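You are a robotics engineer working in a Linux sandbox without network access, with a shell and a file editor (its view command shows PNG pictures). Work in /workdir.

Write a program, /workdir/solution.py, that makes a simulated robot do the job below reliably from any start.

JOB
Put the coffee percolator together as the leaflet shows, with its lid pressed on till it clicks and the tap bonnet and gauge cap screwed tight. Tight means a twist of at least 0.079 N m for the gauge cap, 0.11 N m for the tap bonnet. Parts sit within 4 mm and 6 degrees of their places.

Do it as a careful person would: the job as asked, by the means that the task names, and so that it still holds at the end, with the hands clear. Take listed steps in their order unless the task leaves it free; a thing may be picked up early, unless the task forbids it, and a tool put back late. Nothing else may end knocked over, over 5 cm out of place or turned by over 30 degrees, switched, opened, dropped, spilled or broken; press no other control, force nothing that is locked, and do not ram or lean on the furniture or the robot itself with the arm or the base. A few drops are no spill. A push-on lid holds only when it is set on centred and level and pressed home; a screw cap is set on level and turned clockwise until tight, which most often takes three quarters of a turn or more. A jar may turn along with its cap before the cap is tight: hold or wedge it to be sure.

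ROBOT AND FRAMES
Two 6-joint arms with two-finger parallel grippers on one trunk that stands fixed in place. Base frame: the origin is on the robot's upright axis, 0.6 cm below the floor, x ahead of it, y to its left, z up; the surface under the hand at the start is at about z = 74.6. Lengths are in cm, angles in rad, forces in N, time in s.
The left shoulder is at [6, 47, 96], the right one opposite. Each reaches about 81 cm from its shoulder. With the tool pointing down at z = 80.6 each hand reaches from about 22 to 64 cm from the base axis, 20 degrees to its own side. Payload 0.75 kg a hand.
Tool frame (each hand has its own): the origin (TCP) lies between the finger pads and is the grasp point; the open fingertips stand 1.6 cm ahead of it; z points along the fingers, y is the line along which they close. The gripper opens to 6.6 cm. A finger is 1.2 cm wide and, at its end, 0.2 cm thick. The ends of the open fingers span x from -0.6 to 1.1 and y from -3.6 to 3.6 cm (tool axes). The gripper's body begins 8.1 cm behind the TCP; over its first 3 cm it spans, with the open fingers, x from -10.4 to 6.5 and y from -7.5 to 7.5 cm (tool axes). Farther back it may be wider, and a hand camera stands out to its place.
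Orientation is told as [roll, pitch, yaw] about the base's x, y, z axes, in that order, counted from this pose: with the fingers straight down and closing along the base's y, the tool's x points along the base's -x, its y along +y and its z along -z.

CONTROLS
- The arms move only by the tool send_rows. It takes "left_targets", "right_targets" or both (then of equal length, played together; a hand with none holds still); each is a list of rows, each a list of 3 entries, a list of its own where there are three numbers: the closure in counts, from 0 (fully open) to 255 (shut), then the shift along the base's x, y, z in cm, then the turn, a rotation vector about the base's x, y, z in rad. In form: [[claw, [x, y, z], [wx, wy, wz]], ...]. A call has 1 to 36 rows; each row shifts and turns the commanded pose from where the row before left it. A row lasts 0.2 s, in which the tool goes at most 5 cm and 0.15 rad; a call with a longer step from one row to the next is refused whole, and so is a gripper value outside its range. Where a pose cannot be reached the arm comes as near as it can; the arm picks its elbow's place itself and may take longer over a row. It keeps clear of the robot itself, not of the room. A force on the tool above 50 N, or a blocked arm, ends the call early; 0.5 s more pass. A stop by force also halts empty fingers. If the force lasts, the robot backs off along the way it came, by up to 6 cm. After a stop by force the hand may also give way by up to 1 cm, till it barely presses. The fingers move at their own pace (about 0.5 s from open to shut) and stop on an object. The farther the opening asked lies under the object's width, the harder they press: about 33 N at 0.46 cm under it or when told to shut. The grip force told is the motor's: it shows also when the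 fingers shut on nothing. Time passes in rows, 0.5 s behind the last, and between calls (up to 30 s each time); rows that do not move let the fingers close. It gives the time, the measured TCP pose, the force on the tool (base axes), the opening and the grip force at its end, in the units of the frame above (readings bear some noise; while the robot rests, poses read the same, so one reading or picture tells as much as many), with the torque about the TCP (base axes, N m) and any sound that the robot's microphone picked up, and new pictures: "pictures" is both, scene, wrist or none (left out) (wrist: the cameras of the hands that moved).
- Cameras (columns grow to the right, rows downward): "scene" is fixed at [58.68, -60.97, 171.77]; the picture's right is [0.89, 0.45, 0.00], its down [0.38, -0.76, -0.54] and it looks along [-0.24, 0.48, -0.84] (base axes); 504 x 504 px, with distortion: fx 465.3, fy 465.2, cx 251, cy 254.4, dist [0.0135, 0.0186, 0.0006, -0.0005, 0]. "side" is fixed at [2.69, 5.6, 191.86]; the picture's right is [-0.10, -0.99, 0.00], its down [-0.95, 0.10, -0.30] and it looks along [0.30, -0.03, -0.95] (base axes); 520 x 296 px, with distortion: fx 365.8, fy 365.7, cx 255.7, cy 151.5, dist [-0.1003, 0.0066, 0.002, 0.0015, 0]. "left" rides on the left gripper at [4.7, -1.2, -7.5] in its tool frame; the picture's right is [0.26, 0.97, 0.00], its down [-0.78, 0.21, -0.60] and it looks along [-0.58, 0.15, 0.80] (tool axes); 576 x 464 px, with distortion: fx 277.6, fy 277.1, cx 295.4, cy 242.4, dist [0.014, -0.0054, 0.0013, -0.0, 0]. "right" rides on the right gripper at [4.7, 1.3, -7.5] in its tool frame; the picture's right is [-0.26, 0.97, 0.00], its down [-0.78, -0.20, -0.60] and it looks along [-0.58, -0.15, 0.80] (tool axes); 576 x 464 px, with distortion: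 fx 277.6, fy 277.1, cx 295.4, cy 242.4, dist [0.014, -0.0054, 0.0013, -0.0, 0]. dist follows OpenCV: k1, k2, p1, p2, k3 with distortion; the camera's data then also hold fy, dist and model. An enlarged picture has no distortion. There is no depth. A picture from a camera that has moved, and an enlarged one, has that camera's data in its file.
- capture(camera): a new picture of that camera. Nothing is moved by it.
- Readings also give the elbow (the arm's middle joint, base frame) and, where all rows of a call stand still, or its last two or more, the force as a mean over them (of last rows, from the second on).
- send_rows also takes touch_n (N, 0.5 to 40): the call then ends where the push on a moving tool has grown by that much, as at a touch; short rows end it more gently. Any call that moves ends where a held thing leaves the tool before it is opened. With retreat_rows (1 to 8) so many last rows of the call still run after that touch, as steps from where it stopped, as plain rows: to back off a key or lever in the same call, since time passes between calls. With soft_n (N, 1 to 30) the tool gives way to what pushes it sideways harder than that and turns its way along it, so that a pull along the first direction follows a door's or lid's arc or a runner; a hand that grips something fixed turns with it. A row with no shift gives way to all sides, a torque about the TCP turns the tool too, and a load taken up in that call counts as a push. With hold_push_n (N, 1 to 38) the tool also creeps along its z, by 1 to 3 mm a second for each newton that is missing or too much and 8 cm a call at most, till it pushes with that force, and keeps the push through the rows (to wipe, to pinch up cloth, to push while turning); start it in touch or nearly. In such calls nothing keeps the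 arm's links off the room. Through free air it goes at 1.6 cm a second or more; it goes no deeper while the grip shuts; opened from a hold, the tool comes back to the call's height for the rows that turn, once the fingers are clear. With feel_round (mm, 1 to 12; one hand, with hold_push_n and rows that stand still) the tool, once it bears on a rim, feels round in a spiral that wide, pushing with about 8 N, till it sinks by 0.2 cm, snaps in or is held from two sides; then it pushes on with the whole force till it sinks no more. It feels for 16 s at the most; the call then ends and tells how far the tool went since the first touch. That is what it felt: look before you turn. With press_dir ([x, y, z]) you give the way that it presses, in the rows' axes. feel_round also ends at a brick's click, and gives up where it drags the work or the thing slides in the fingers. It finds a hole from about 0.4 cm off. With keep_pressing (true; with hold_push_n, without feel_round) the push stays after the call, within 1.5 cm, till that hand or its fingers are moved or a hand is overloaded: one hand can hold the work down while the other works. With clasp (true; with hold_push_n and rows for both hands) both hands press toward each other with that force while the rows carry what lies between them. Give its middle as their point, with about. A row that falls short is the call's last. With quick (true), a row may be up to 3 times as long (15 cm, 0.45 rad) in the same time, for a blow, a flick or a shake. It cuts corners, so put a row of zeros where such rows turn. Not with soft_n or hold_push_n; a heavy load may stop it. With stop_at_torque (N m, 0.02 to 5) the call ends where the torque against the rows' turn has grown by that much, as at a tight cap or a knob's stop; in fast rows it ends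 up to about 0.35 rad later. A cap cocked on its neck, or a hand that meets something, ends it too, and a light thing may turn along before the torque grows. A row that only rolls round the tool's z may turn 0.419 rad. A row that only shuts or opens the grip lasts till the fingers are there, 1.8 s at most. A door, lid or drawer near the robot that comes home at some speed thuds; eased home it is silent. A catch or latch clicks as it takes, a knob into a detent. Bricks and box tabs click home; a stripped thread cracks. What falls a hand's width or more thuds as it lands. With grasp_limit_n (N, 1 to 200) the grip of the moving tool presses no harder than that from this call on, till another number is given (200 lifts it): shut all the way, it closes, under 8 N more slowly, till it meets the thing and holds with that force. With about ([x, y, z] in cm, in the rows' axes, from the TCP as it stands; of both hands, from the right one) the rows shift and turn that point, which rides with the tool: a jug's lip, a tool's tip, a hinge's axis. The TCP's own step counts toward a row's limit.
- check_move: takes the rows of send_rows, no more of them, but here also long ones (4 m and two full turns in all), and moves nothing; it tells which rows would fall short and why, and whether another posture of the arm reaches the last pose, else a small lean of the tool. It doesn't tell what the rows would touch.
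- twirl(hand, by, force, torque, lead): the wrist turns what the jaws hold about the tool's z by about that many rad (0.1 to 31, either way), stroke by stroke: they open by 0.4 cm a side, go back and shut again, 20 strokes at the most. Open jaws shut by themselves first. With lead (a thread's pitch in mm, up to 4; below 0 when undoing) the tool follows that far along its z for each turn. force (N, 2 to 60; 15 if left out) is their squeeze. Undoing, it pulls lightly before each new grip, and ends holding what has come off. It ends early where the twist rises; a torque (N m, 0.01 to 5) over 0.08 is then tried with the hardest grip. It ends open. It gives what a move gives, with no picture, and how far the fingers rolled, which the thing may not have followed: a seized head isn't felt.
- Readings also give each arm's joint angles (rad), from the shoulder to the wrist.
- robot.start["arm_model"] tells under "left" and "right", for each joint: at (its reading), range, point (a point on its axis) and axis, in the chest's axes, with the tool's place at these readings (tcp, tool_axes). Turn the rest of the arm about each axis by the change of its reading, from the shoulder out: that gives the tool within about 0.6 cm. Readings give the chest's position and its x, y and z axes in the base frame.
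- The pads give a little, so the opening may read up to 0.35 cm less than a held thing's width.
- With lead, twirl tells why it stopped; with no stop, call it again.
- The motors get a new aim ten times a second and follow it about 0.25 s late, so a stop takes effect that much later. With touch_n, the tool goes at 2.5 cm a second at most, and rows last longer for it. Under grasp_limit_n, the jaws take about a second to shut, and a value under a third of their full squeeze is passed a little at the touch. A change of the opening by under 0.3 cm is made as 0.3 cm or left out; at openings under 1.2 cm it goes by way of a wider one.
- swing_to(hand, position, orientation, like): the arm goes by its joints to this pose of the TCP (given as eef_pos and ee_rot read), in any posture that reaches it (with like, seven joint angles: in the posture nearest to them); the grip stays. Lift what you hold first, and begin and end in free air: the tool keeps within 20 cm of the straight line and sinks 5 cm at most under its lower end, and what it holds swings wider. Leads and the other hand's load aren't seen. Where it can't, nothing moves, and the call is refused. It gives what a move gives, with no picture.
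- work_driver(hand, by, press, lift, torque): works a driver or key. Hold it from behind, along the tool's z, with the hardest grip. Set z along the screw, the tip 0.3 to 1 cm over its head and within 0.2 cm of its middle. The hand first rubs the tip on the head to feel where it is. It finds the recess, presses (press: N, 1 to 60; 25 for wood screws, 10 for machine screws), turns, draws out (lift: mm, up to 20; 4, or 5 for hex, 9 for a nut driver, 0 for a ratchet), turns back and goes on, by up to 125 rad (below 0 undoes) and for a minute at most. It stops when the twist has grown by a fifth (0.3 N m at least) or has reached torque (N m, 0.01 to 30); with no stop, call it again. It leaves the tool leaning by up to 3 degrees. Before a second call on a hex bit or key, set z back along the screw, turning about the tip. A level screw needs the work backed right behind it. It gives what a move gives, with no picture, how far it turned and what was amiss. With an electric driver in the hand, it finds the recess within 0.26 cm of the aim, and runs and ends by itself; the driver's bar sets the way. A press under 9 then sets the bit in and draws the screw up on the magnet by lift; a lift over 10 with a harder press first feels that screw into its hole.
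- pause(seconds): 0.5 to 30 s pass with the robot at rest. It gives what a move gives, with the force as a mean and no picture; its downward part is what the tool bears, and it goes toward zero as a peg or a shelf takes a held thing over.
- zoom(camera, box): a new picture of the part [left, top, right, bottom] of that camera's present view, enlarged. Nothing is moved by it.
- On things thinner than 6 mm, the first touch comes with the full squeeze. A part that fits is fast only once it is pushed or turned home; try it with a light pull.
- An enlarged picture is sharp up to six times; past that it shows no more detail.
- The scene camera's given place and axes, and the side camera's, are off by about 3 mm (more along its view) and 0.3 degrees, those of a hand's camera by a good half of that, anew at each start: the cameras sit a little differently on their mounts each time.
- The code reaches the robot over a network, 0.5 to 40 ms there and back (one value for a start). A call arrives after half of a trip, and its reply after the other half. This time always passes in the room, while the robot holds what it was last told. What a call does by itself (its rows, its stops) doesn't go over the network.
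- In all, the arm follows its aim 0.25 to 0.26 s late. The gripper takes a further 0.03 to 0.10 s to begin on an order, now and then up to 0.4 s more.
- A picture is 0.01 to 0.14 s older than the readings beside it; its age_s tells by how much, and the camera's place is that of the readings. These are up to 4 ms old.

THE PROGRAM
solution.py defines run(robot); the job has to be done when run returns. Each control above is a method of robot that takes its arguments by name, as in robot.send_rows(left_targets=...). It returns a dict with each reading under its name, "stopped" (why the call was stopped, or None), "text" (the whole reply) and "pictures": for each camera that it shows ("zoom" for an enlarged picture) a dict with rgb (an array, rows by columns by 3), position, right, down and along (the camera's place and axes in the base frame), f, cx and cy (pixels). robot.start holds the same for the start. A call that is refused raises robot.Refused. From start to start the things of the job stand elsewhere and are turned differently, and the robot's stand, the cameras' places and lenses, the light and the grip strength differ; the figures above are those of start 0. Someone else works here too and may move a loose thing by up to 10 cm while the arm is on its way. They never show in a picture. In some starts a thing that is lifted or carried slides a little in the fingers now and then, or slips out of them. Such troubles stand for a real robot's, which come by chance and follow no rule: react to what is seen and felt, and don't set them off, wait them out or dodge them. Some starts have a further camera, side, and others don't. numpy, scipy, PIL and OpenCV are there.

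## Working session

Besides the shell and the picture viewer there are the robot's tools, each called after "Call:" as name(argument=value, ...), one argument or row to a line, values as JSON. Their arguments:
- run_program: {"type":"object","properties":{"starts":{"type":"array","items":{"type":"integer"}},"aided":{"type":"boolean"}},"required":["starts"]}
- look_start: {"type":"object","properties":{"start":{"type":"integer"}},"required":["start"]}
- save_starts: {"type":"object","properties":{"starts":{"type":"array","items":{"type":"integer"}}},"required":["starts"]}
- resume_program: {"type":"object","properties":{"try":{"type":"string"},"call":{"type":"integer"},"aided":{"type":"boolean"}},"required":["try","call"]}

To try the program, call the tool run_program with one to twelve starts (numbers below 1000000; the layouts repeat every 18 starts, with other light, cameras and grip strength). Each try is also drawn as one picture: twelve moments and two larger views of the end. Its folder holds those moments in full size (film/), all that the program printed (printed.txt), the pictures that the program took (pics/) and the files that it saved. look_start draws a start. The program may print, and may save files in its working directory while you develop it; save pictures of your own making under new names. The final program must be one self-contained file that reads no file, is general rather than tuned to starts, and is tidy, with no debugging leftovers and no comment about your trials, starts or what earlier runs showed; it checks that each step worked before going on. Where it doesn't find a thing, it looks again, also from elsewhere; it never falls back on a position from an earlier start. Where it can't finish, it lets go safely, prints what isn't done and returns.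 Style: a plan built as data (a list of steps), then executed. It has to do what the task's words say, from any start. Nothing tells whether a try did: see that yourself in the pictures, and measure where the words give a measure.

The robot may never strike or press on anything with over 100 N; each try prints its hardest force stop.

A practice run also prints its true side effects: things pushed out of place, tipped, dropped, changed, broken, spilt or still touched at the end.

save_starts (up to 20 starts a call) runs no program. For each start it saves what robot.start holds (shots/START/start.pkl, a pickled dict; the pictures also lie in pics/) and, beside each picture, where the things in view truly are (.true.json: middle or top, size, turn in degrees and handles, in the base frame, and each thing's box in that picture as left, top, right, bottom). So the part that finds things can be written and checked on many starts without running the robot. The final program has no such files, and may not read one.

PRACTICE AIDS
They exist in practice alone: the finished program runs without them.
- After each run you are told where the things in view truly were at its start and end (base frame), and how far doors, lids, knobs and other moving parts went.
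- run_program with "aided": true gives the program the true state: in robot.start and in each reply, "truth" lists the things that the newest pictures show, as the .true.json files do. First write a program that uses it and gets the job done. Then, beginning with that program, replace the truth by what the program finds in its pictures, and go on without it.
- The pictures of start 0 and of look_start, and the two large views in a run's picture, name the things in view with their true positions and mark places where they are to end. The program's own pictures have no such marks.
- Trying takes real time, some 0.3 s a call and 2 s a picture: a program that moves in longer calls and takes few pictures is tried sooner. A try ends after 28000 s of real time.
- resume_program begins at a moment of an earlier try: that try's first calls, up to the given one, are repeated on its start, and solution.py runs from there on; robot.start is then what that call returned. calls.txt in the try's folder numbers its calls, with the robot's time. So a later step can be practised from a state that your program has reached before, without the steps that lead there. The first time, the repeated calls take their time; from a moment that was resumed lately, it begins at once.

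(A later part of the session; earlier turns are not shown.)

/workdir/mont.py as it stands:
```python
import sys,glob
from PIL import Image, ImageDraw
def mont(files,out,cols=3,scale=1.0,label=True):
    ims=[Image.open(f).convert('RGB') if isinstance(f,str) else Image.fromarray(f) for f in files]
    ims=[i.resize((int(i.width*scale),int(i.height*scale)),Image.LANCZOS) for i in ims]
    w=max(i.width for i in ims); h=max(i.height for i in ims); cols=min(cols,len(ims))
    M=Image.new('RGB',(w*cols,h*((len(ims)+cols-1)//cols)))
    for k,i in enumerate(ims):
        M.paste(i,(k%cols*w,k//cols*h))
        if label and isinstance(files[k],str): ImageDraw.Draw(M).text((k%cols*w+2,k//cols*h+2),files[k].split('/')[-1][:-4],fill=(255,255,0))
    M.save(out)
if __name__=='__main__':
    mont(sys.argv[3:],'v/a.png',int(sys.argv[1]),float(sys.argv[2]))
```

Call:
run_program(
  starts=[0],
  aided=true,
)

```text
start 0: the program crashed; ended at 70 s after 18 calls; force stops 0; side effects: none; picture: runs/010_start0/film.png
truly, at the start (base frame, cm): percolator pot middle [49.8, -0.7, 84.6], turned -96.0 degrees; pump stem middle [35.6, 30.5, 81.4], turned -108.0 degrees; stem spring middle [29.3, 10.7, 75.7], turned 29.0 degrees; coffee basket middle [44.0, 19.8, 76.9], turned -177.0 degrees; water spreader middle [46.3, 34.0, 75.3], turned 74.0 degrees; gauge tube middle [48.0, -38.4, 80.3], turned -93.0 degrees; tap seal middle [38.3, -42.0, 75.7], turned 46.0 degrees; percolator lid middle [43.1, -22.9, 76.9], turned 88.0 degrees; gauge cap middle [43.0, -47.7, 75.7], turned 136.0 degrees; tap bonnet middle [33.1, -36.0, 76.4], turned -12.0 degrees; tube holder middle [48.0, -38.4, 76.1], turned -93.0 degrees; leaflet middle [62.1, -37.5, 87.9], turned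 88.0 degrees; leaflet middle [65.6, 36.4, 87.9], turned -92.0 degrees
truly, at the end (base frame, cm): percolator pot middle [49.8, -0.7, 84.6], turned -96.0 degrees; pump stem middle [35.6, 30.5, 81.4], turned -108.0 degrees; stem spring middle [29.3, 10.7, 75.7], turned 29.0 degrees; coffee basket middle [44.0, 19.8, 76.9], turned -177.0 degrees; water spreader middle [46.3, 34.0, 75.3], turned 74.0 degrees; gauge tube middle [48.0, -38.4, 80.3], turned -93.0 degrees; tap seal middle [38.3, -42.0, 75.7], turned 46.0 degrees; percolator lid middle [43.1, -22.9, 76.9], turned 88.0 degrees; gauge cap middle [43.0, -47.7, 75.7], turned 136.0 degrees; tap bonnet middle [33.1, -36.0, 76.4], turned -12.0 degrees; leaflet middle [65.6, 36.4, 87.9], turned -92.0 degrees; tube holder middle [48.0, -38.4, 76.1], turned -93.0 degrees
[35.6 30.5 81.4] 14.0 1 0.4
Traceback (most recent call last):
  File "solution.py", line 649, in run
    robot.zoom(camera=a.side,box=[int(c[0]-k*1.24),int(c[1]-k),int(c[0]+k*1.24),int(c[1]+k)])
    ~~~~~~~~~~^^^^^^^^^^^^^^^^^^^^^^^^^^^^^^^^^^^^^^^^^^^^^^^^^^^^^^^^^^^^^^^^^^^^^^^^^^^^^^^
  File "solution.py", line 591, in f
    r = getattr(s._r, name)(**k); s.log.append((name, k, r))
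Refused: -20 is not a number from 0 to 464
```

```bash
cd /workdir; python3 mont.py 5 .55 runs/010_start0/pics/*zoom.png
```

```text
Traceback (most recent call last):
  File "/workdir/mont.py", line 13, in <module>
    mont(sys.argv[3:],'v/a.png',int(sys.argv[1]),float(sys.argv[2]))
    ~~~~^^^^^^^^^^^^^^^^^^^^^^^^^^^^^^^^^^^^^^^^^^^^^^^^^^^^^^^^^^^^
  File "/workdir/mont.py", line 4, in mont
    ims=[Image.open(f).convert('RGB') if isinstance(f,str) else Image.fromarray(f) for f in files]
         ~~~~~~~~~~^^^
    fp = builtins.open(filename, "rb")
FileNotFoundError: [Errno 2] No such file or directory: 'runs/010_start0/pics/*zoom.png'
```

View /workdir/v/a.png

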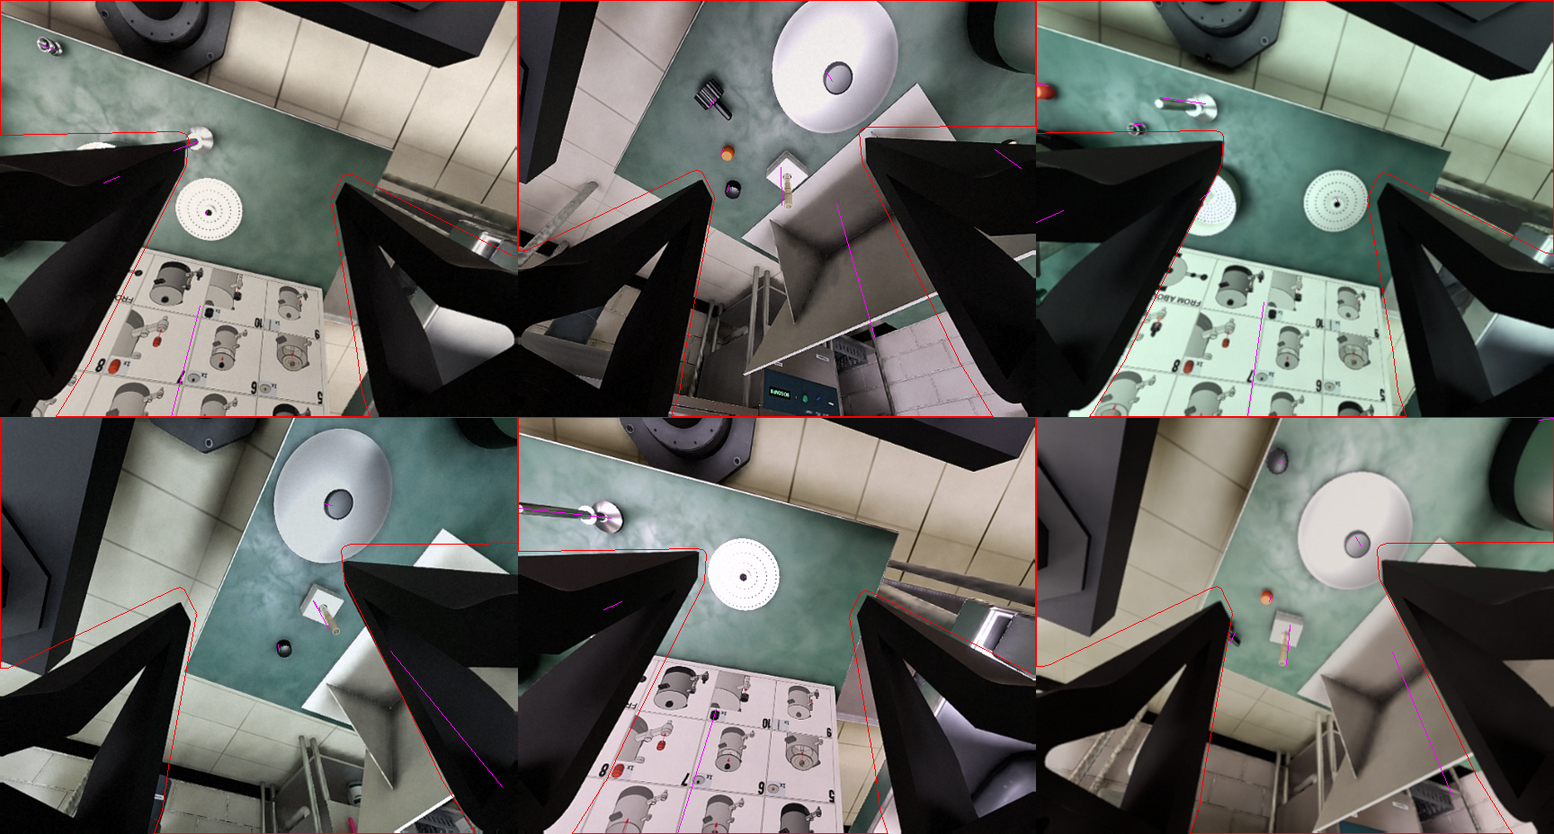

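```bash
cd /workdir && ls && cat parts/a_geometry.py parts/b_arm.py
```

```text
exp
mont.py
off.py
parts
pics
plot.py
runs
shots
solution.py
src
start0
tab.py
v
"""Puts the coffee percolator together in the order of its leaflet.

Lengths are in cm, angles in rad, forces in N.  A pose is a 4 x 4 matrix in the base frame.
"""
import math
from dataclasses import dataclass, field

import cv2
import numpy as np
from scipy import ndimage
from scipy.sparse import csgraph
from scipy.spatial.transform import Rotation


class Trouble(Exception):
    """An attempt has not worked; the message tells what was seen or felt."""


# --------------------------------------------------------------------------- geometry

X, Y, Z = np.eye(3)
DEG = math.pi / 180
FINGERS_DOWN = np.diag([-1.0, 1.0, -1.0])


def norm(v):
    return np.linalg.norm(v, axis=-1)


def unit(v):
    v = np.asarray(v, float)
    return v / np.maximum(norm(v), 1e-12)[..., None]


def rot(vector):
    return Rotation.from_rotvec(vector).as_matrix()


def rotvec(matrix):
    return Rotation.from_matrix(matrix).as_rotvec()


def about(axis, angle):
    """Rotation matrices by the given angles about one unit axis."""
    k, angle = hat(axis), np.asarray(angle, float)[..., None, None]
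    return np.eye(3) + np.sin(angle) * k + (1 - np.cos(angle)) * (k @ k)


def hat(v):
    m = np.zeros(v.shape[:-1] + (3, 3))
    m[..., 2, 1], m[..., 0, 2], m[..., 1, 0] = v[..., 0], v[..., 1], v[..., 2]
    return m - np.swapaxes(m, -1, -2)


def turn_onto(a, b):
    """The smallest rotation that takes the unit vector a to b."""
    cross = np.cross(a, b)
    return rot(unit(cross) * math.atan2(norm(cross), a @ b))


def angle_between(a, b):
    return np.arccos(np.clip(np.sum(a * b, axis=-1), -1, 1))


def heading(angle):
    return np.stack([np.cos(angle), np.sin(angle), np.zeros_like(angle)], -1)


def bearing(v):
    return np.arctan2(v[..., 1], v[..., 0])


def wrap(angle):
    return (angle + math.pi) % math.tau - math.pi


def frame(place=(0, 0, 0), axes=np.eye(3)):
    place = np.asarray(place, float)
    pose = np.zeros(np.broadcast_shapes(place.shape[:-1], axes.shape[:-2]) + (4, 4))
    pose[..., :3, :3], pose[..., :3, 3], pose[..., 3, 3] = axes, place, 1
    return pose


def inverse(pose):
    back = np.swapaxes(pose[..., :3, :3], -1, -2)
    return frame(-(back @ pose[..., :3, 3:])[..., 0], back)


def carry(pose, points):
    """Points (n x 3) given in the frame of a pose, or of many poses, in the outer frame."""
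    return points @ np.swapaxes(pose[..., :3, :3], -1, -2) + pose[..., None, :3, 3]


def shifted(pose, by):
    return frame(by) @ pose


def between(start, end, shares):
    """Poses on the straight way from one pose to another."""
    shares = np.asarray(shares, float)[:, None]
    turn = rotvec(end[:3, :3] @ start[:3, :3].T)
    return frame(start[:3, 3] + shares * (end[:3, 3] - start[:3, 3]), rot(shares * turn) @ start[:3, :3])


# --------------------------------------------------------------------------- arms

SIDES = ("left", "right")
OPEN = 6.59
JOINT_LOW = np.array([-2.0, -1.5, 0.5, -2.6, 0.2, -2.95])
JOINT_HIGH = np.array([2.0, 1.17, 2.75, 2.6, 2.1, 2.95])
DEAD_BAND = np.array([0.0055, 0.011, 0.011, 0.002, 0.003, 0.002])
MAX_ROWS = 36


class Arm:
    """Kinematics of one arm.  Its true joint angles are the motors' plus calibrated offsets."""

    def __init__(self, side, start):
        model = start["arm_model"][side]
        points = np.array(model["point"])
        self.side = side
        self.shoulder = points[1] + np.round(start["chest position"], 1)
        self.upper, self.fore = norm(points[3] - points[1]), norm(points[5] - points[3])
        self.hand = norm(model["tcp"] - points[5])
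        self.crank = angle_between(unit(points[3] - points[1]), unit(points[5] - points[3]))
        self.crank = model["at"][3] - self.crank
        self.offsets = np.zeros(6)
        self.slack = np.zeros(6)
        self.claw = 0
        self.read(start)
        self.mount = self.told_mount = inverse(self.forward(self.motors)) @ camera_pose(start["pictures"][side])

    def read(self, reply):
        value = lambda name: reply[f"{self.side}_{name}"]
        axes = Rotation.from_euler("xyz", value("ee_rot")).as_matrix() @ FINGERS_DOWN
        self.motors = self.solve(frame(value("eef_pos"), axes))
        self.force = np.array(reply.get(f"{self.side}_mean force", value("wrist_force")))
        self.torque = np.array(value("ft_torque"))
        self.opening, self.squeeze = value("gripper_width"), value("finger_force")

    @property
    def joints(self):
        return self.motors + self.offsets

    @property
    def pose(self):
        return self.forward(self.joints)

    def elbow(self, q):
        lean = q[..., 1, None] + self.crank
        return self.shoulder + self.upper * (heading(q[..., 0]) * np.sin(lean) + Z * np.cos(lean))

    def forward(self, q):
        fore = about(Z, q[..., 0]) @ about(Y, q[..., 1] + q[..., 2])
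        axes = fore @ about(Z, q[..., 3]) @ about(Y, q[..., 4]) @ about(Z, q[..., 5])
        return frame(self.elbow(q) + self.fore * fore[..., 2] + self.hand * axes[..., 2], axes)

    def solve(self, pose):
        wrist = pose[..., :3, 3] - self.hand * pose[..., :3, 2] - self.shoulder
        a, b = self.upper, self.fore
        bend = np.arccos(np.clip((norm(wrist) ** 2 - a * a - b * b) / (2 * a * b), -1, 1))
        lean = np.arctan2(norm(wrist[..., :2]), wrist[..., 2]) - np.arctan2(b * np.sin(bend), a + b * np.cos(bend))
        m = about(Y, -lean - bend) @ about(Z, -bearing(wrist)) @ pose[..., :3, :3]
        return np.stack([bearing(wrist), lean - self.crank, bend + self.crank,
                         np.arctan2(m[..., 1, 2], m[..., 0, 2]), np.arccos(np.clip(m[..., 2, 2], -1, 1)),
                         np.arctan2(m[..., 2, 1], -m[..., 2, 0])], -1)

    def margin(self, q):
        """How far true joint angles keep inside the joints' working ranges."""
        motors = q - self.offsets
        return np.minimum(motors - JOINT_LOW, JOINT_HIGH - motors).min(-1)

    def set_opening(self, opening):
        self.claw = int(round(255 * (1 - np.clip(opening / OPEN, 0, 1))))

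    def rows(self, path):
        """Rows that lead through true joint angles, and the motors' aim at their end.

        The aim runs ahead of each joint by the dead band of its friction.
        """
        aims, last, slack = [self.motors + self.slack], self.joints, self.slack
        for q in path:
            step = q - last
            lead = np.sign(step) * np.maximum(0.8 * DEAD_BAND, np.sign(step) * slack)
            slack = slack + (lead - slack) * np.clip(np.abs(step) / 0.002 - 0.25, 0, 1)
            aims.append(q - self.offsets + slack)
            last = q
        poses = self.forward(np.array(aims))
        shifts = np.diff(poses[:, :3, 3], axis=0)
        turns = rotvec(poses[1:, :3, :3] @ np.swapaxes(poses[:-1, :3, :3], 1, 2))
        return [[self.claw, s.tolist(), t.tolist()] for s, t in zip(shifts, turns)], aims[-1]

    def count_rows(self, start, end, pace):
        poses = self.forward(np.linspace(start, end, 9))
        shift = norm(np.diff(poses[:, :3, 3], axis=0)).max()
        turn = norm(rotvec(poses[1:, :3, :3] @ np.swapaxes(poses[:-1, :3, :3], 1, 2))).max()
        return 1 + int(max(8 * shift / pace, 8 * turn / 0.1, np.abs(end - start).max() / 0.14))


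def camera_pose(picture):
    axes = np.array([picture["right"], picture["down"], picture["along"]]).T
    return frame(picture["position"], Rotation.from_matrix(axes).as_matrix())


class Body:
    """Both arms, moved by way of the robot's controls."""

    def __init__(self, robot):
        self.robot = robot
        self.arms = [Arm(side, robot.start) for side in SIDES]
        self.reply = robot.start

    def call(self, control, **arguments):
        self.reply = getattr(self.robot, control)(**arguments)
        for arm in self.arms:
            arm.read(self.reply)
        return self.reply

    def play(self, paths, rest=0, **options):
        """Moves arms through equally long lists of true joint angles, one row for each."""
        length = len(next(iter(paths.values())))
        for first in range(0, length, MAX_ROWS - rest):
            aims = {}
            for arm, path in paths.items():
                rows, aims[arm] = arm.rows(path[first:first + MAX_ROWS - rest])
                options[f"{arm.side}_targets"] = rows + [[arm.claw, [0, 0, 0], [0, 0, 0]]] * rest
            reply = self.call("send_rows", **options)
            for arm, aim in aims.items():
                arm.slack = np.clip(aim - arm.motors, -DEAD_BAND, DEAD_BAND) * (not reply["stopped"])
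            if reply["stopped"]:
                break
        return self.reply

    def glide(self, arm, goal, pace=1.5, **options):
        """Moves the tool along a straight line."""
        start = arm.pose
        turn = norm(rotvec(goal[:3, :3] @ start[:3, :3].T))
        count = 1 + int(max(norm(goal[:3, 3] - start[:3, 3]) / pace, turn / 0.09))
        return self.play({arm: arm.solve(between(start, goal, np.arange(1, count + 1) / count))}, **options)

    def swing(self, goals, pace=3.0, **options):
        """Moves one arm or both straight through joint space."""
        count = max(arm.count_rows(arm.joints, q, pace) for arm, q in goals.items())
        return self.play({arm: np.linspace(arm.joints, q, count + 1)[1:] for arm, q in goals.items()}, **options)

    def grip(self, arm, opening, **options):
        arm.set_opening(opening)
        return self.play({arm: [arm.joints]}, rest=2, **options)
```

```bash
cd /workdir && cat parts/c_view.py parts/d_shapes.py parts/f_planning.py
```

```text
# --------------------------------------------------------------------------- the hand and its camera

FINGER_SECTIONS = [(1.6, -0.05, 1.05), (-3.9, -1.9, 2.2), (-4.9, -2.3, 3.15), (-5.9, -2.3, 3.15), (-7.4, -1.7, 2.3)]


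def finger_pieces(opening):
    """The corners of both fingers' convex pieces in the tool frame."""
    rings = []
    for z, x0, x1 in FINGER_SECTIONS:
        inner, outer = opening / 2 + 0.06 * (1.6 - z), opening / 2 + min(0.2 + 0.45 * (1.6 - z), 2.7)
        rings.append(np.array([[x0, inner, z], [x1, inner, z], [x1, outer, z], [x0, outer, z]]))
    return [np.r_[a, b] * [1, side, 1] for side in (1, -1) for a, b in zip(rings, rings[1:])]


class View:
    """A picture from a hand's camera, free of distortion, with the motor angles it was taken at."""

    def __init__(self, arm, picture):
        self.arm, self.opening = arm, arm.opening
        self.focal = np.array([picture["f"], picture.get("fy", picture["f"])])
        self.centre = np.array([picture["cx"], picture["cy"]])
        self.rgb = np.asarray(picture["rgb"], np.uint8)
        if "dist" in picture:
            lens = np.array([[self.focal[0], 0, self.centre[0]], [0, self.focal[1], self.centre[1]], [0, 0, 1]])
            maps = cv2.initUndistortRectifyMap(lens, np.array(picture["dist"], float), None, lens,
                                               self.rgb.shape[1::-1], cv2.CV_32FC1)
            self.rgb = cv2.remap(self.rgb, *maps, cv2.INTER_CUBIC, borderMode=cv2.BORDER_REPLICATE)
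        self.size = np.array(self.rgb.shape[1::-1])
        self.told_pose = camera_pose(picture)
        self.told_mount = inverse(arm.forward(arm.motors)) @ self.told_pose
        self.free = np.ones(self.rgb.shape[:2], np.uint8)
        self.place()
        for piece in finger_pieces(self.opening):
            self.cover(carry(self.tool, piece))

    def place(self):
        self.motors = self.arm.solve(self.told_pose @ inverse(self.arm.told_mount))
        self.tool = self.arm.forward(self.motors + self.arm.offsets)
        self.pose = self.tool @ self.arm.mount
        self.eye = self.pose[:3, 3]

    def project(self, points):
        """Pixels and depths of points of the base frame."""
        local = (points - self.eye) @ self.pose[:3, :3]
        depth = np.maximum(local[..., 2], 0.05)
        return local[..., :2] / depth[..., None] * self.focal + self.centre, depth

    def rays(self, pixels):
        flat = (np.asarray(pixels, float) - self.centre) / self.focal
        return np.concatenate([flat, np.ones(flat.shape[:-1] + (1,))], -1)

    def cover(self, points):
        """Marks the convex hull of the points as hiding what lies behind it."""
        hull = cv2.convexHull(np.clip(self.project(points)[0], -2e4, 2e4).round().astype(np.int32))
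        cv2.fillConvexPoly(self.free, hull, 0)
        cv2.polylines(self.free, [hull], True, 0, 2 + int(0.025 * self.focal[0]))

    def shows(self, pixels):
        index = np.round(pixels).astype(int)
        inside = ((index > 1) & (index < self.size - 2)).all(-1)
        index = np.clip(index, 0, self.size - 1)
        return inside & (self.free[index[..., 1], index[..., 0]] > 0)


# --------------------------------------------------------------------------- self-calibration

CALIBRATION_SPREAD = np.array([0.03, 0.03, 0.03, 0.06, 0.06, 0.06, 0.15, 0.15, 0.15, 0.003, 0.003, 0.003])


def features(view):
    grey = cv2.cvtColor(view.rgb, cv2.COLOR_RGB2GRAY)
    sift = cv2.SIFT_create(1200, contrastThreshold=0.012, enable_precise_upscale=True)
    keys, described = sift.detectAndCompute(grey, cv2.erode(view.free, np.ones((9, 9))))
    if len(keys) < 2:
        return np.zeros((0, 3)), np.zeros((0, 128), np.float32)
    return view.rays([key.pt for key in keys]), np.sqrt(described / described.sum(1, keepdims=True))


def common_points(views):
    """For each point that two views share: the views' numbers and the ray in each."""
    found = [features(view) for view in views]
    matches = []
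    for i, (rays_i, described_i) in enumerate(found):
        for j, (rays_j, described_j) in enumerate(found[:i]):
            if min(len(rays_i), len(rays_j)) < 12:
                continue
            gaps = np.sqrt(np.maximum(2 - 2 * described_i @ described_j.T, 0))
            best, nearest = gaps.argmin(1), np.partition(gaps, 1, axis=1)
            a = np.nonzero((nearest[:, 0] < 0.8 * nearest[:, 1]) & (gaps.argmin(0)[best] == np.arange(len(best))))[0]
            if len(a) < 14:
                continue
            _, agreed = cv2.findEssentialMat(rays_i[a, :2], rays_j[best[a], :2], np.eye(3), cv2.USAC_FAST,
                                             0.99, 1.2 / views[i].focal[0])
            if agreed is not None and agreed.sum() >= 12:
                matches += [(i, j, rays_i[k], rays_j[best[k]]) for k in a[agreed[:, 0] > 0]]
    return [np.array(column) for column in zip(*matches)]


def calibrate(arms, views):
    """Finds the joint offsets and camera mounts with which the rays of all views meet.

    Returns, for the arm that is less sure, the number of rays that do.
    """
    own = [[k for k, view in enumerate(views) if view.arm is arm] for arm in arms]
    for arm, numbers in zip(arms, own):
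        told = np.array([views[k].told_mount for k in numbers])
        arm.told_mount = frame(told[:, :3, 3].mean(0), Rotation.from_matrix(told[:, :3, :3]).mean().as_matrix())
    for view in views:
        view.place()
    motors = np.array([view.motors for view in views])
    matches = common_points(views)
    if not matches:
        return 0
    i, j, rays_i, rays_j = matches

    def mount(arm, values):
        return frame(arm.told_mount[:3, 3] + values[6:9], rot(values[9:]) @ arm.told_mount[:3, :3])

    def misses(unknowns):
        poses = np.zeros((len(views), 4, 4))
        for arm, numbers, values in zip(arms, own, unknowns.reshape(len(arms), -1) * CALIBRATION_SPREAD):
            poses[numbers] = arm.forward(motors[numbers] + values[:6]) @ mount(arm, values)
        axes_i, axes_j = poses[i, :3, :3], poses[j, :3, :3]
        a, b = np.einsum("nab,nb->na", axes_i, rays_i), np.einsum("nab,nb->na", axes_j, rays_j)
        baseline = poses[j, :3, 3] - poses[i, :3, 3]
        plane_a, plane_b = np.cross(baseline, a), np.cross(baseline, b)
        slopes = np.c_[np.einsum("nab,na->nb", axes_j[..., :2], plane_a), np.einsum("nab,na->nb", axes_i[..., :2], plane_b)]
        return views[0].focal[0] * np.sum(plane_a * b, axis=1) / norm(slopes)

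    unknowns = np.zeros(len(arms) * len(CALIBRATION_SPREAD))
    nudges = 1e-4 * np.eye(len(unknowns))
    for tolerance in np.maximum(20 * 0.72 ** np.arange(24), 0.5):
        miss = misses(unknowns)
        slope = np.array([misses(unknowns + nudge) - miss for nudge in nudges]) / 1e-4
        weight = tolerance ** 2 / (tolerance ** 2 + miss ** 2 / 2) ** 2
        unknowns -= np.linalg.solve(slope * weight @ slope.T + np.eye(len(unknowns)), slope @ (weight * miss) + unknowns)
    for arm, values in zip(arms, unknowns.reshape(len(arms), -1) * CALIBRATION_SPREAD):
        arm.offsets, arm.mount = values[:6], mount(arm, values)
    for view in views:
        view.place()
    met = np.abs(misses(unknowns)) < 1
    return min(int(np.sum(met & np.isin(i, numbers) & np.isin(j, numbers))) for numbers in own)


# --------------------------------------------------------------------------- shapes

@dataclass(frozen=True)
class Round:
    """A solid of revolution with an upright axis at x: a rod, a tube with a bore, or a cone."""
    radius: float
    low: float
    high: float
    bore: float = 0.0
    taper: float = 0.0
    x: float = 0.0

    def distance(self, points):
        r, z = np.hypot(points[..., 0] - self.x, points[..., 1]), points[..., 2]
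        slope = self.taper / (self.high - self.low)
        radial = (r - self.radius + slope * (z - self.low)) / math.hypot(1, slope)
        if self.bore:
            radial = np.maximum(radial, self.bore - r)
        axial = np.maximum(self.low - z, z - self.high)
        off_corner = (radial > 0) & (axial > 0) & (self.taper == 0)
        return np.where(off_corner, np.hypot(radial, axial), np.maximum(radial, axial))

    def points(self, gap=1.0):
        circle = heading(np.linspace(0, math.tau, max(8, int(math.tau * self.radius / gap)), endpoint=False))
        return np.concatenate([circle * (self.radius - share * self.taper) + [self.x, 0, self.low + share * (self.high - self.low)]
                               for share in np.linspace(0, 1, 2 + int((self.high - self.low) / gap))])


@dataclass(frozen=True)
class Block:
    """A box given by its middle and its size, pitched about y."""
    middle: tuple
    size: tuple
    pitch: float = 0.0

    def distance(self, points):
        beyond = np.abs((points - self.middle) @ about(Y, self.pitch)) - np.array(self.size) / 2
        return norm(np.maximum(beyond, 0)) + np.minimum(beyond.max(-1), 0)

    def points(self, gap=1.0):
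        grid = np.stack(np.meshgrid(*[np.linspace(-0.5, 0.5, 2 + int(s / gap)) for s in self.size]), -1).reshape(-1, 3)
        on_edge = (np.abs(grid) == 0.5).sum(1) >= 2
        return grid[on_edge] * self.size @ about(Y, self.pitch).T + self.middle


@dataclass(eq=False)
class Shape:
    """What a thing is like, in its own frame: the origin under its middle, z along its axis."""
    name: str
    solids: list
    edges: list = field(default_factory=list)
    grips: list = field(default_factory=list)

    def __post_init__(self):
        self.points = np.concatenate([solid.points() for solid in self.solids])
        self.low, self.high = self.points.min(0), self.points.max(0)
        self.radius, self.height = norm(self.points[:, :2]).max(), self.high[2]

    def distance(self, points):
        return np.min([solid.distance(points) for solid in self.solids], axis=0)


GAUGE_X, TAP_X = 12.3, 17.8
POT = Shape("pot", [
    Round(8.0, 0, 20, bore=7.7), Round(8.3, 0, 4.0), Block((0, 9.4, 16.8), (5.4, 2.8, 1.4)), Block((0, -9.4, 16.8), (5.4, 2.8, 1.4)),
    Block((12.9, 0, 7.3), (9.8, 1.3, 1.3)), Round(1.5, 6.5, 8.2, x=TAP_X), Round(1.25, 8.2, 9.3, bore=1.0, x=TAP_X), Round(0.6, 4.3, 6.5, x=TAP_X),
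    Round(1.0, 6.5, 9.2, x=GAUGE_X), Block((9.6, 0, 16.2), (3.2, 1.2, 0.8)), Round(1.3, 15.6, 16.7, bore=0.65, x=GAUGE_X), Round(0.9, 16.7, 17.6, bore=0.65, x=GAUGE_X)])
STEM = Shape("pump stem", [Round(2.0, 0, 0.6), Round(2.0, 0.6, 1.6, taper=1.5), Round(1.0, 4.0, 4.3), Round(0.48, 1.6, 13.5)])
SPRING = Shape("stem spring", [Round(0.85, 0, 2.2, bore=0.65)])
BASKET = Shape("coffee basket", [Round(5.25, 0, 4.5, bore=5.1), Round(5.25, 0, 0.2), Round(0.85, 0, 4.5, bore=0.55)])
SPREADER = Shape("water spreader", [Round(5.4, 0, 0.2), Round(1.1, 0, 1.4, bore=0.55)])
LID = Shape("percolator lid", [Round(7.6, 0, 0.8), Round(8.3, 0.8, 2.4, taper=7.3), Round(1.7, 2.4, 4.6)])
SEAL = Shape("tap seal", [Round(1.0, 0, 2.2)])
BONNET = Shape("tap bonnet", [Round(1.8, 0, 2.2), Round(0.9, 2.2, 5.2)])
TUBE = Shape("gauge tube", [Round(0.6, 0, 10.4)])
CAP = Shape("gauge cap", [Round(1.35, 0, 2.2)])
HOLDER = Shape("tube holder", [Block((0, 0, 1.5), (5, 5, 3))])
LEAFLET = Shape("leaflet", [Block((0, 0, 13.2), (19.3, 42, 26.5))])


# --------------------------------------------------------------------------- keeping clear

STAND = Block((0, 0, 78), (38, 124, 12))
HAND_BLOCKS = [Block((0, 0, -9.0), (4.0, 15.0, 3.1)), Block((-0.9, 0, -12), (4.8, 4.0, 6.0)),
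               Block((-8.4, 0, -11.7), (4.4, 5.2, 3.0), -25 * DEG)]
FAR = 6.0


def hand_points(arm, opening):
    """Points on the outline of a hand in its tool frame."""
    camera = Block((5.2, math.copysign(1.35, arm.mount[1, 3]), -8.2), (1.8, 2.0, 1.8), -37 * DEG)
    edges = [np.linspace(piece[:4], piece[4:], 1 + int(piece[0, 2] - piece[4, 2]), endpoint=False).reshape(-1, 3)
             for piece in finger_pieces(opening)]
    return np.concatenate(edges + [block.points() for block in HAND_BLOCKS + [camera]])


@dataclass(eq=False)
class Thing:
    shape: Shape
    pose: np.ndarray

    @property
    def place(self):
        return self.pose[:3, 3]

    @property
    def axis(self):
        return self.pose[:3, 2]

    @property
    def middle(self):
        return self.place + self.axis * self.shape.height / 2

    def distance(self, points):
        local = (points - self.place) @ self.pose[:3, :3]
        near = ((local > self.shape.low - FAR) & (local < self.shape.high + FAR)).all(-1)
        distance = np.full(points.shape[:-1], FAR)
        if near.any():
            distance[near] = np.minimum(self.shape.distance(local[near]), FAR)
        return distance


def distance_to(things, points):
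    distance = np.full(points.shape[:-1], FAR)
    for thing in things:
        distance = np.minimum(distance, thing.distance(points))
    return distance


def clearance(arm, q, points, things):
    """The least distance of an arm, with the given points riding on its tool, from the things."""
    tool = arm.forward(q)
    outline = carry(tool, points)
    wrist = tool[..., :3, 3] - arm.hand * tool[..., :3, 2]
    links = np.concatenate([np.linspace(wrist + 4 * tool[..., :3, 2], wrist, 2, axis=-2),
                            np.linspace(wrist, arm.elbow(q), 10, axis=-2)], -2)
    hand = np.minimum(distance_to(things, outline), STAND.distance(outline)).min(-1)
    return np.minimum(hand, 2 * (distance_to(things, links).min(-1) - 3.5))


def find_way(arm, goal, points, things, table):
    """Joint angles by way of which an arm gets to its goal with room to spare, or None."""
    start = arm.joints

    def room(q):
        return np.minimum(clearance(arm, q, points, things), carry(arm.forward(q), points)[..., 2].min(-1) - table)

    ends = arm.forward(np.array([start, goal]))
    room_at_ends = room(np.array([start, goal]))
    nodes = [start[None], goal[None]]
    for q in np.linspace(start, goal, 5):
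        pose, out = arm.forward(q), heading(q[0])
        nodes += [arm.solve(frame(pose[:3, 3] + up * Z - back * out, about(np.cross(out, Z), tip) @ pose[:3, :3]))[None]
                  for up, back, tip in [(3, 0, 0), (7, 0, 0), (7, 5, 0), (12, 1, 0), (17, 4, 0), (17, 4, 0.3), (24, 0, 0),
                                        (14, 12, 0), (24, 10, 0), (32, 12, 0), (2, 10, 0)]]
        nodes.append(arm.solve(shifted(pose, -6 * pose[:3, 2]))[None])
        nodes.append(np.array([[q[0], -0.35, 1.6, 0, 1.6, q[5]]]))
    nodes = np.concatenate(nodes)
    usable = (arm.margin(nodes) > 0) & (room(nodes) > min(room_at_ends.min(), 1.0))
    usable[:2] = True
    nodes = nodes[usable]
    places = arm.forward(nodes)[:, :3, 3]
    lengths = norm(places[:, None] - places) + 4 * norm(nodes[:, None] - nodes) + 3

    def passable(a, b, spare):
        q = np.linspace(nodes[a], nodes[b], 3 + int(lengths[a, b] / 1.2))
        away = norm(arm.forward(q)[:, None, :3, 3] - ends[:, :3, 3])
        needed = np.minimum(spare, (room_at_ends - 0.15 + 0.12 * away).min(1))
        return all(np.all(room(q[first::4]) >= needed[first::4]) for first in (2, 0, 1, 3))

    for spare in (2.5, 1.2):
        costs, checked = lengths.copy(), set()
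        while True:
            totals, before = csgraph.dijkstra(costs, indices=0, return_predecessors=True)
            if not np.isfinite(totals[1]):
                break
            way = [1]
            while way[0]:
                way.insert(0, before[way[0]])
            for a, b in zip(way, way[1:]):
                if (a, b) not in checked and not passable(a, b, spare):
                    costs[a, b] = costs[b, a] = np.inf
                    break
                checked.add((a, b))
            else:
                return nodes[way[1:]]
    return None
```

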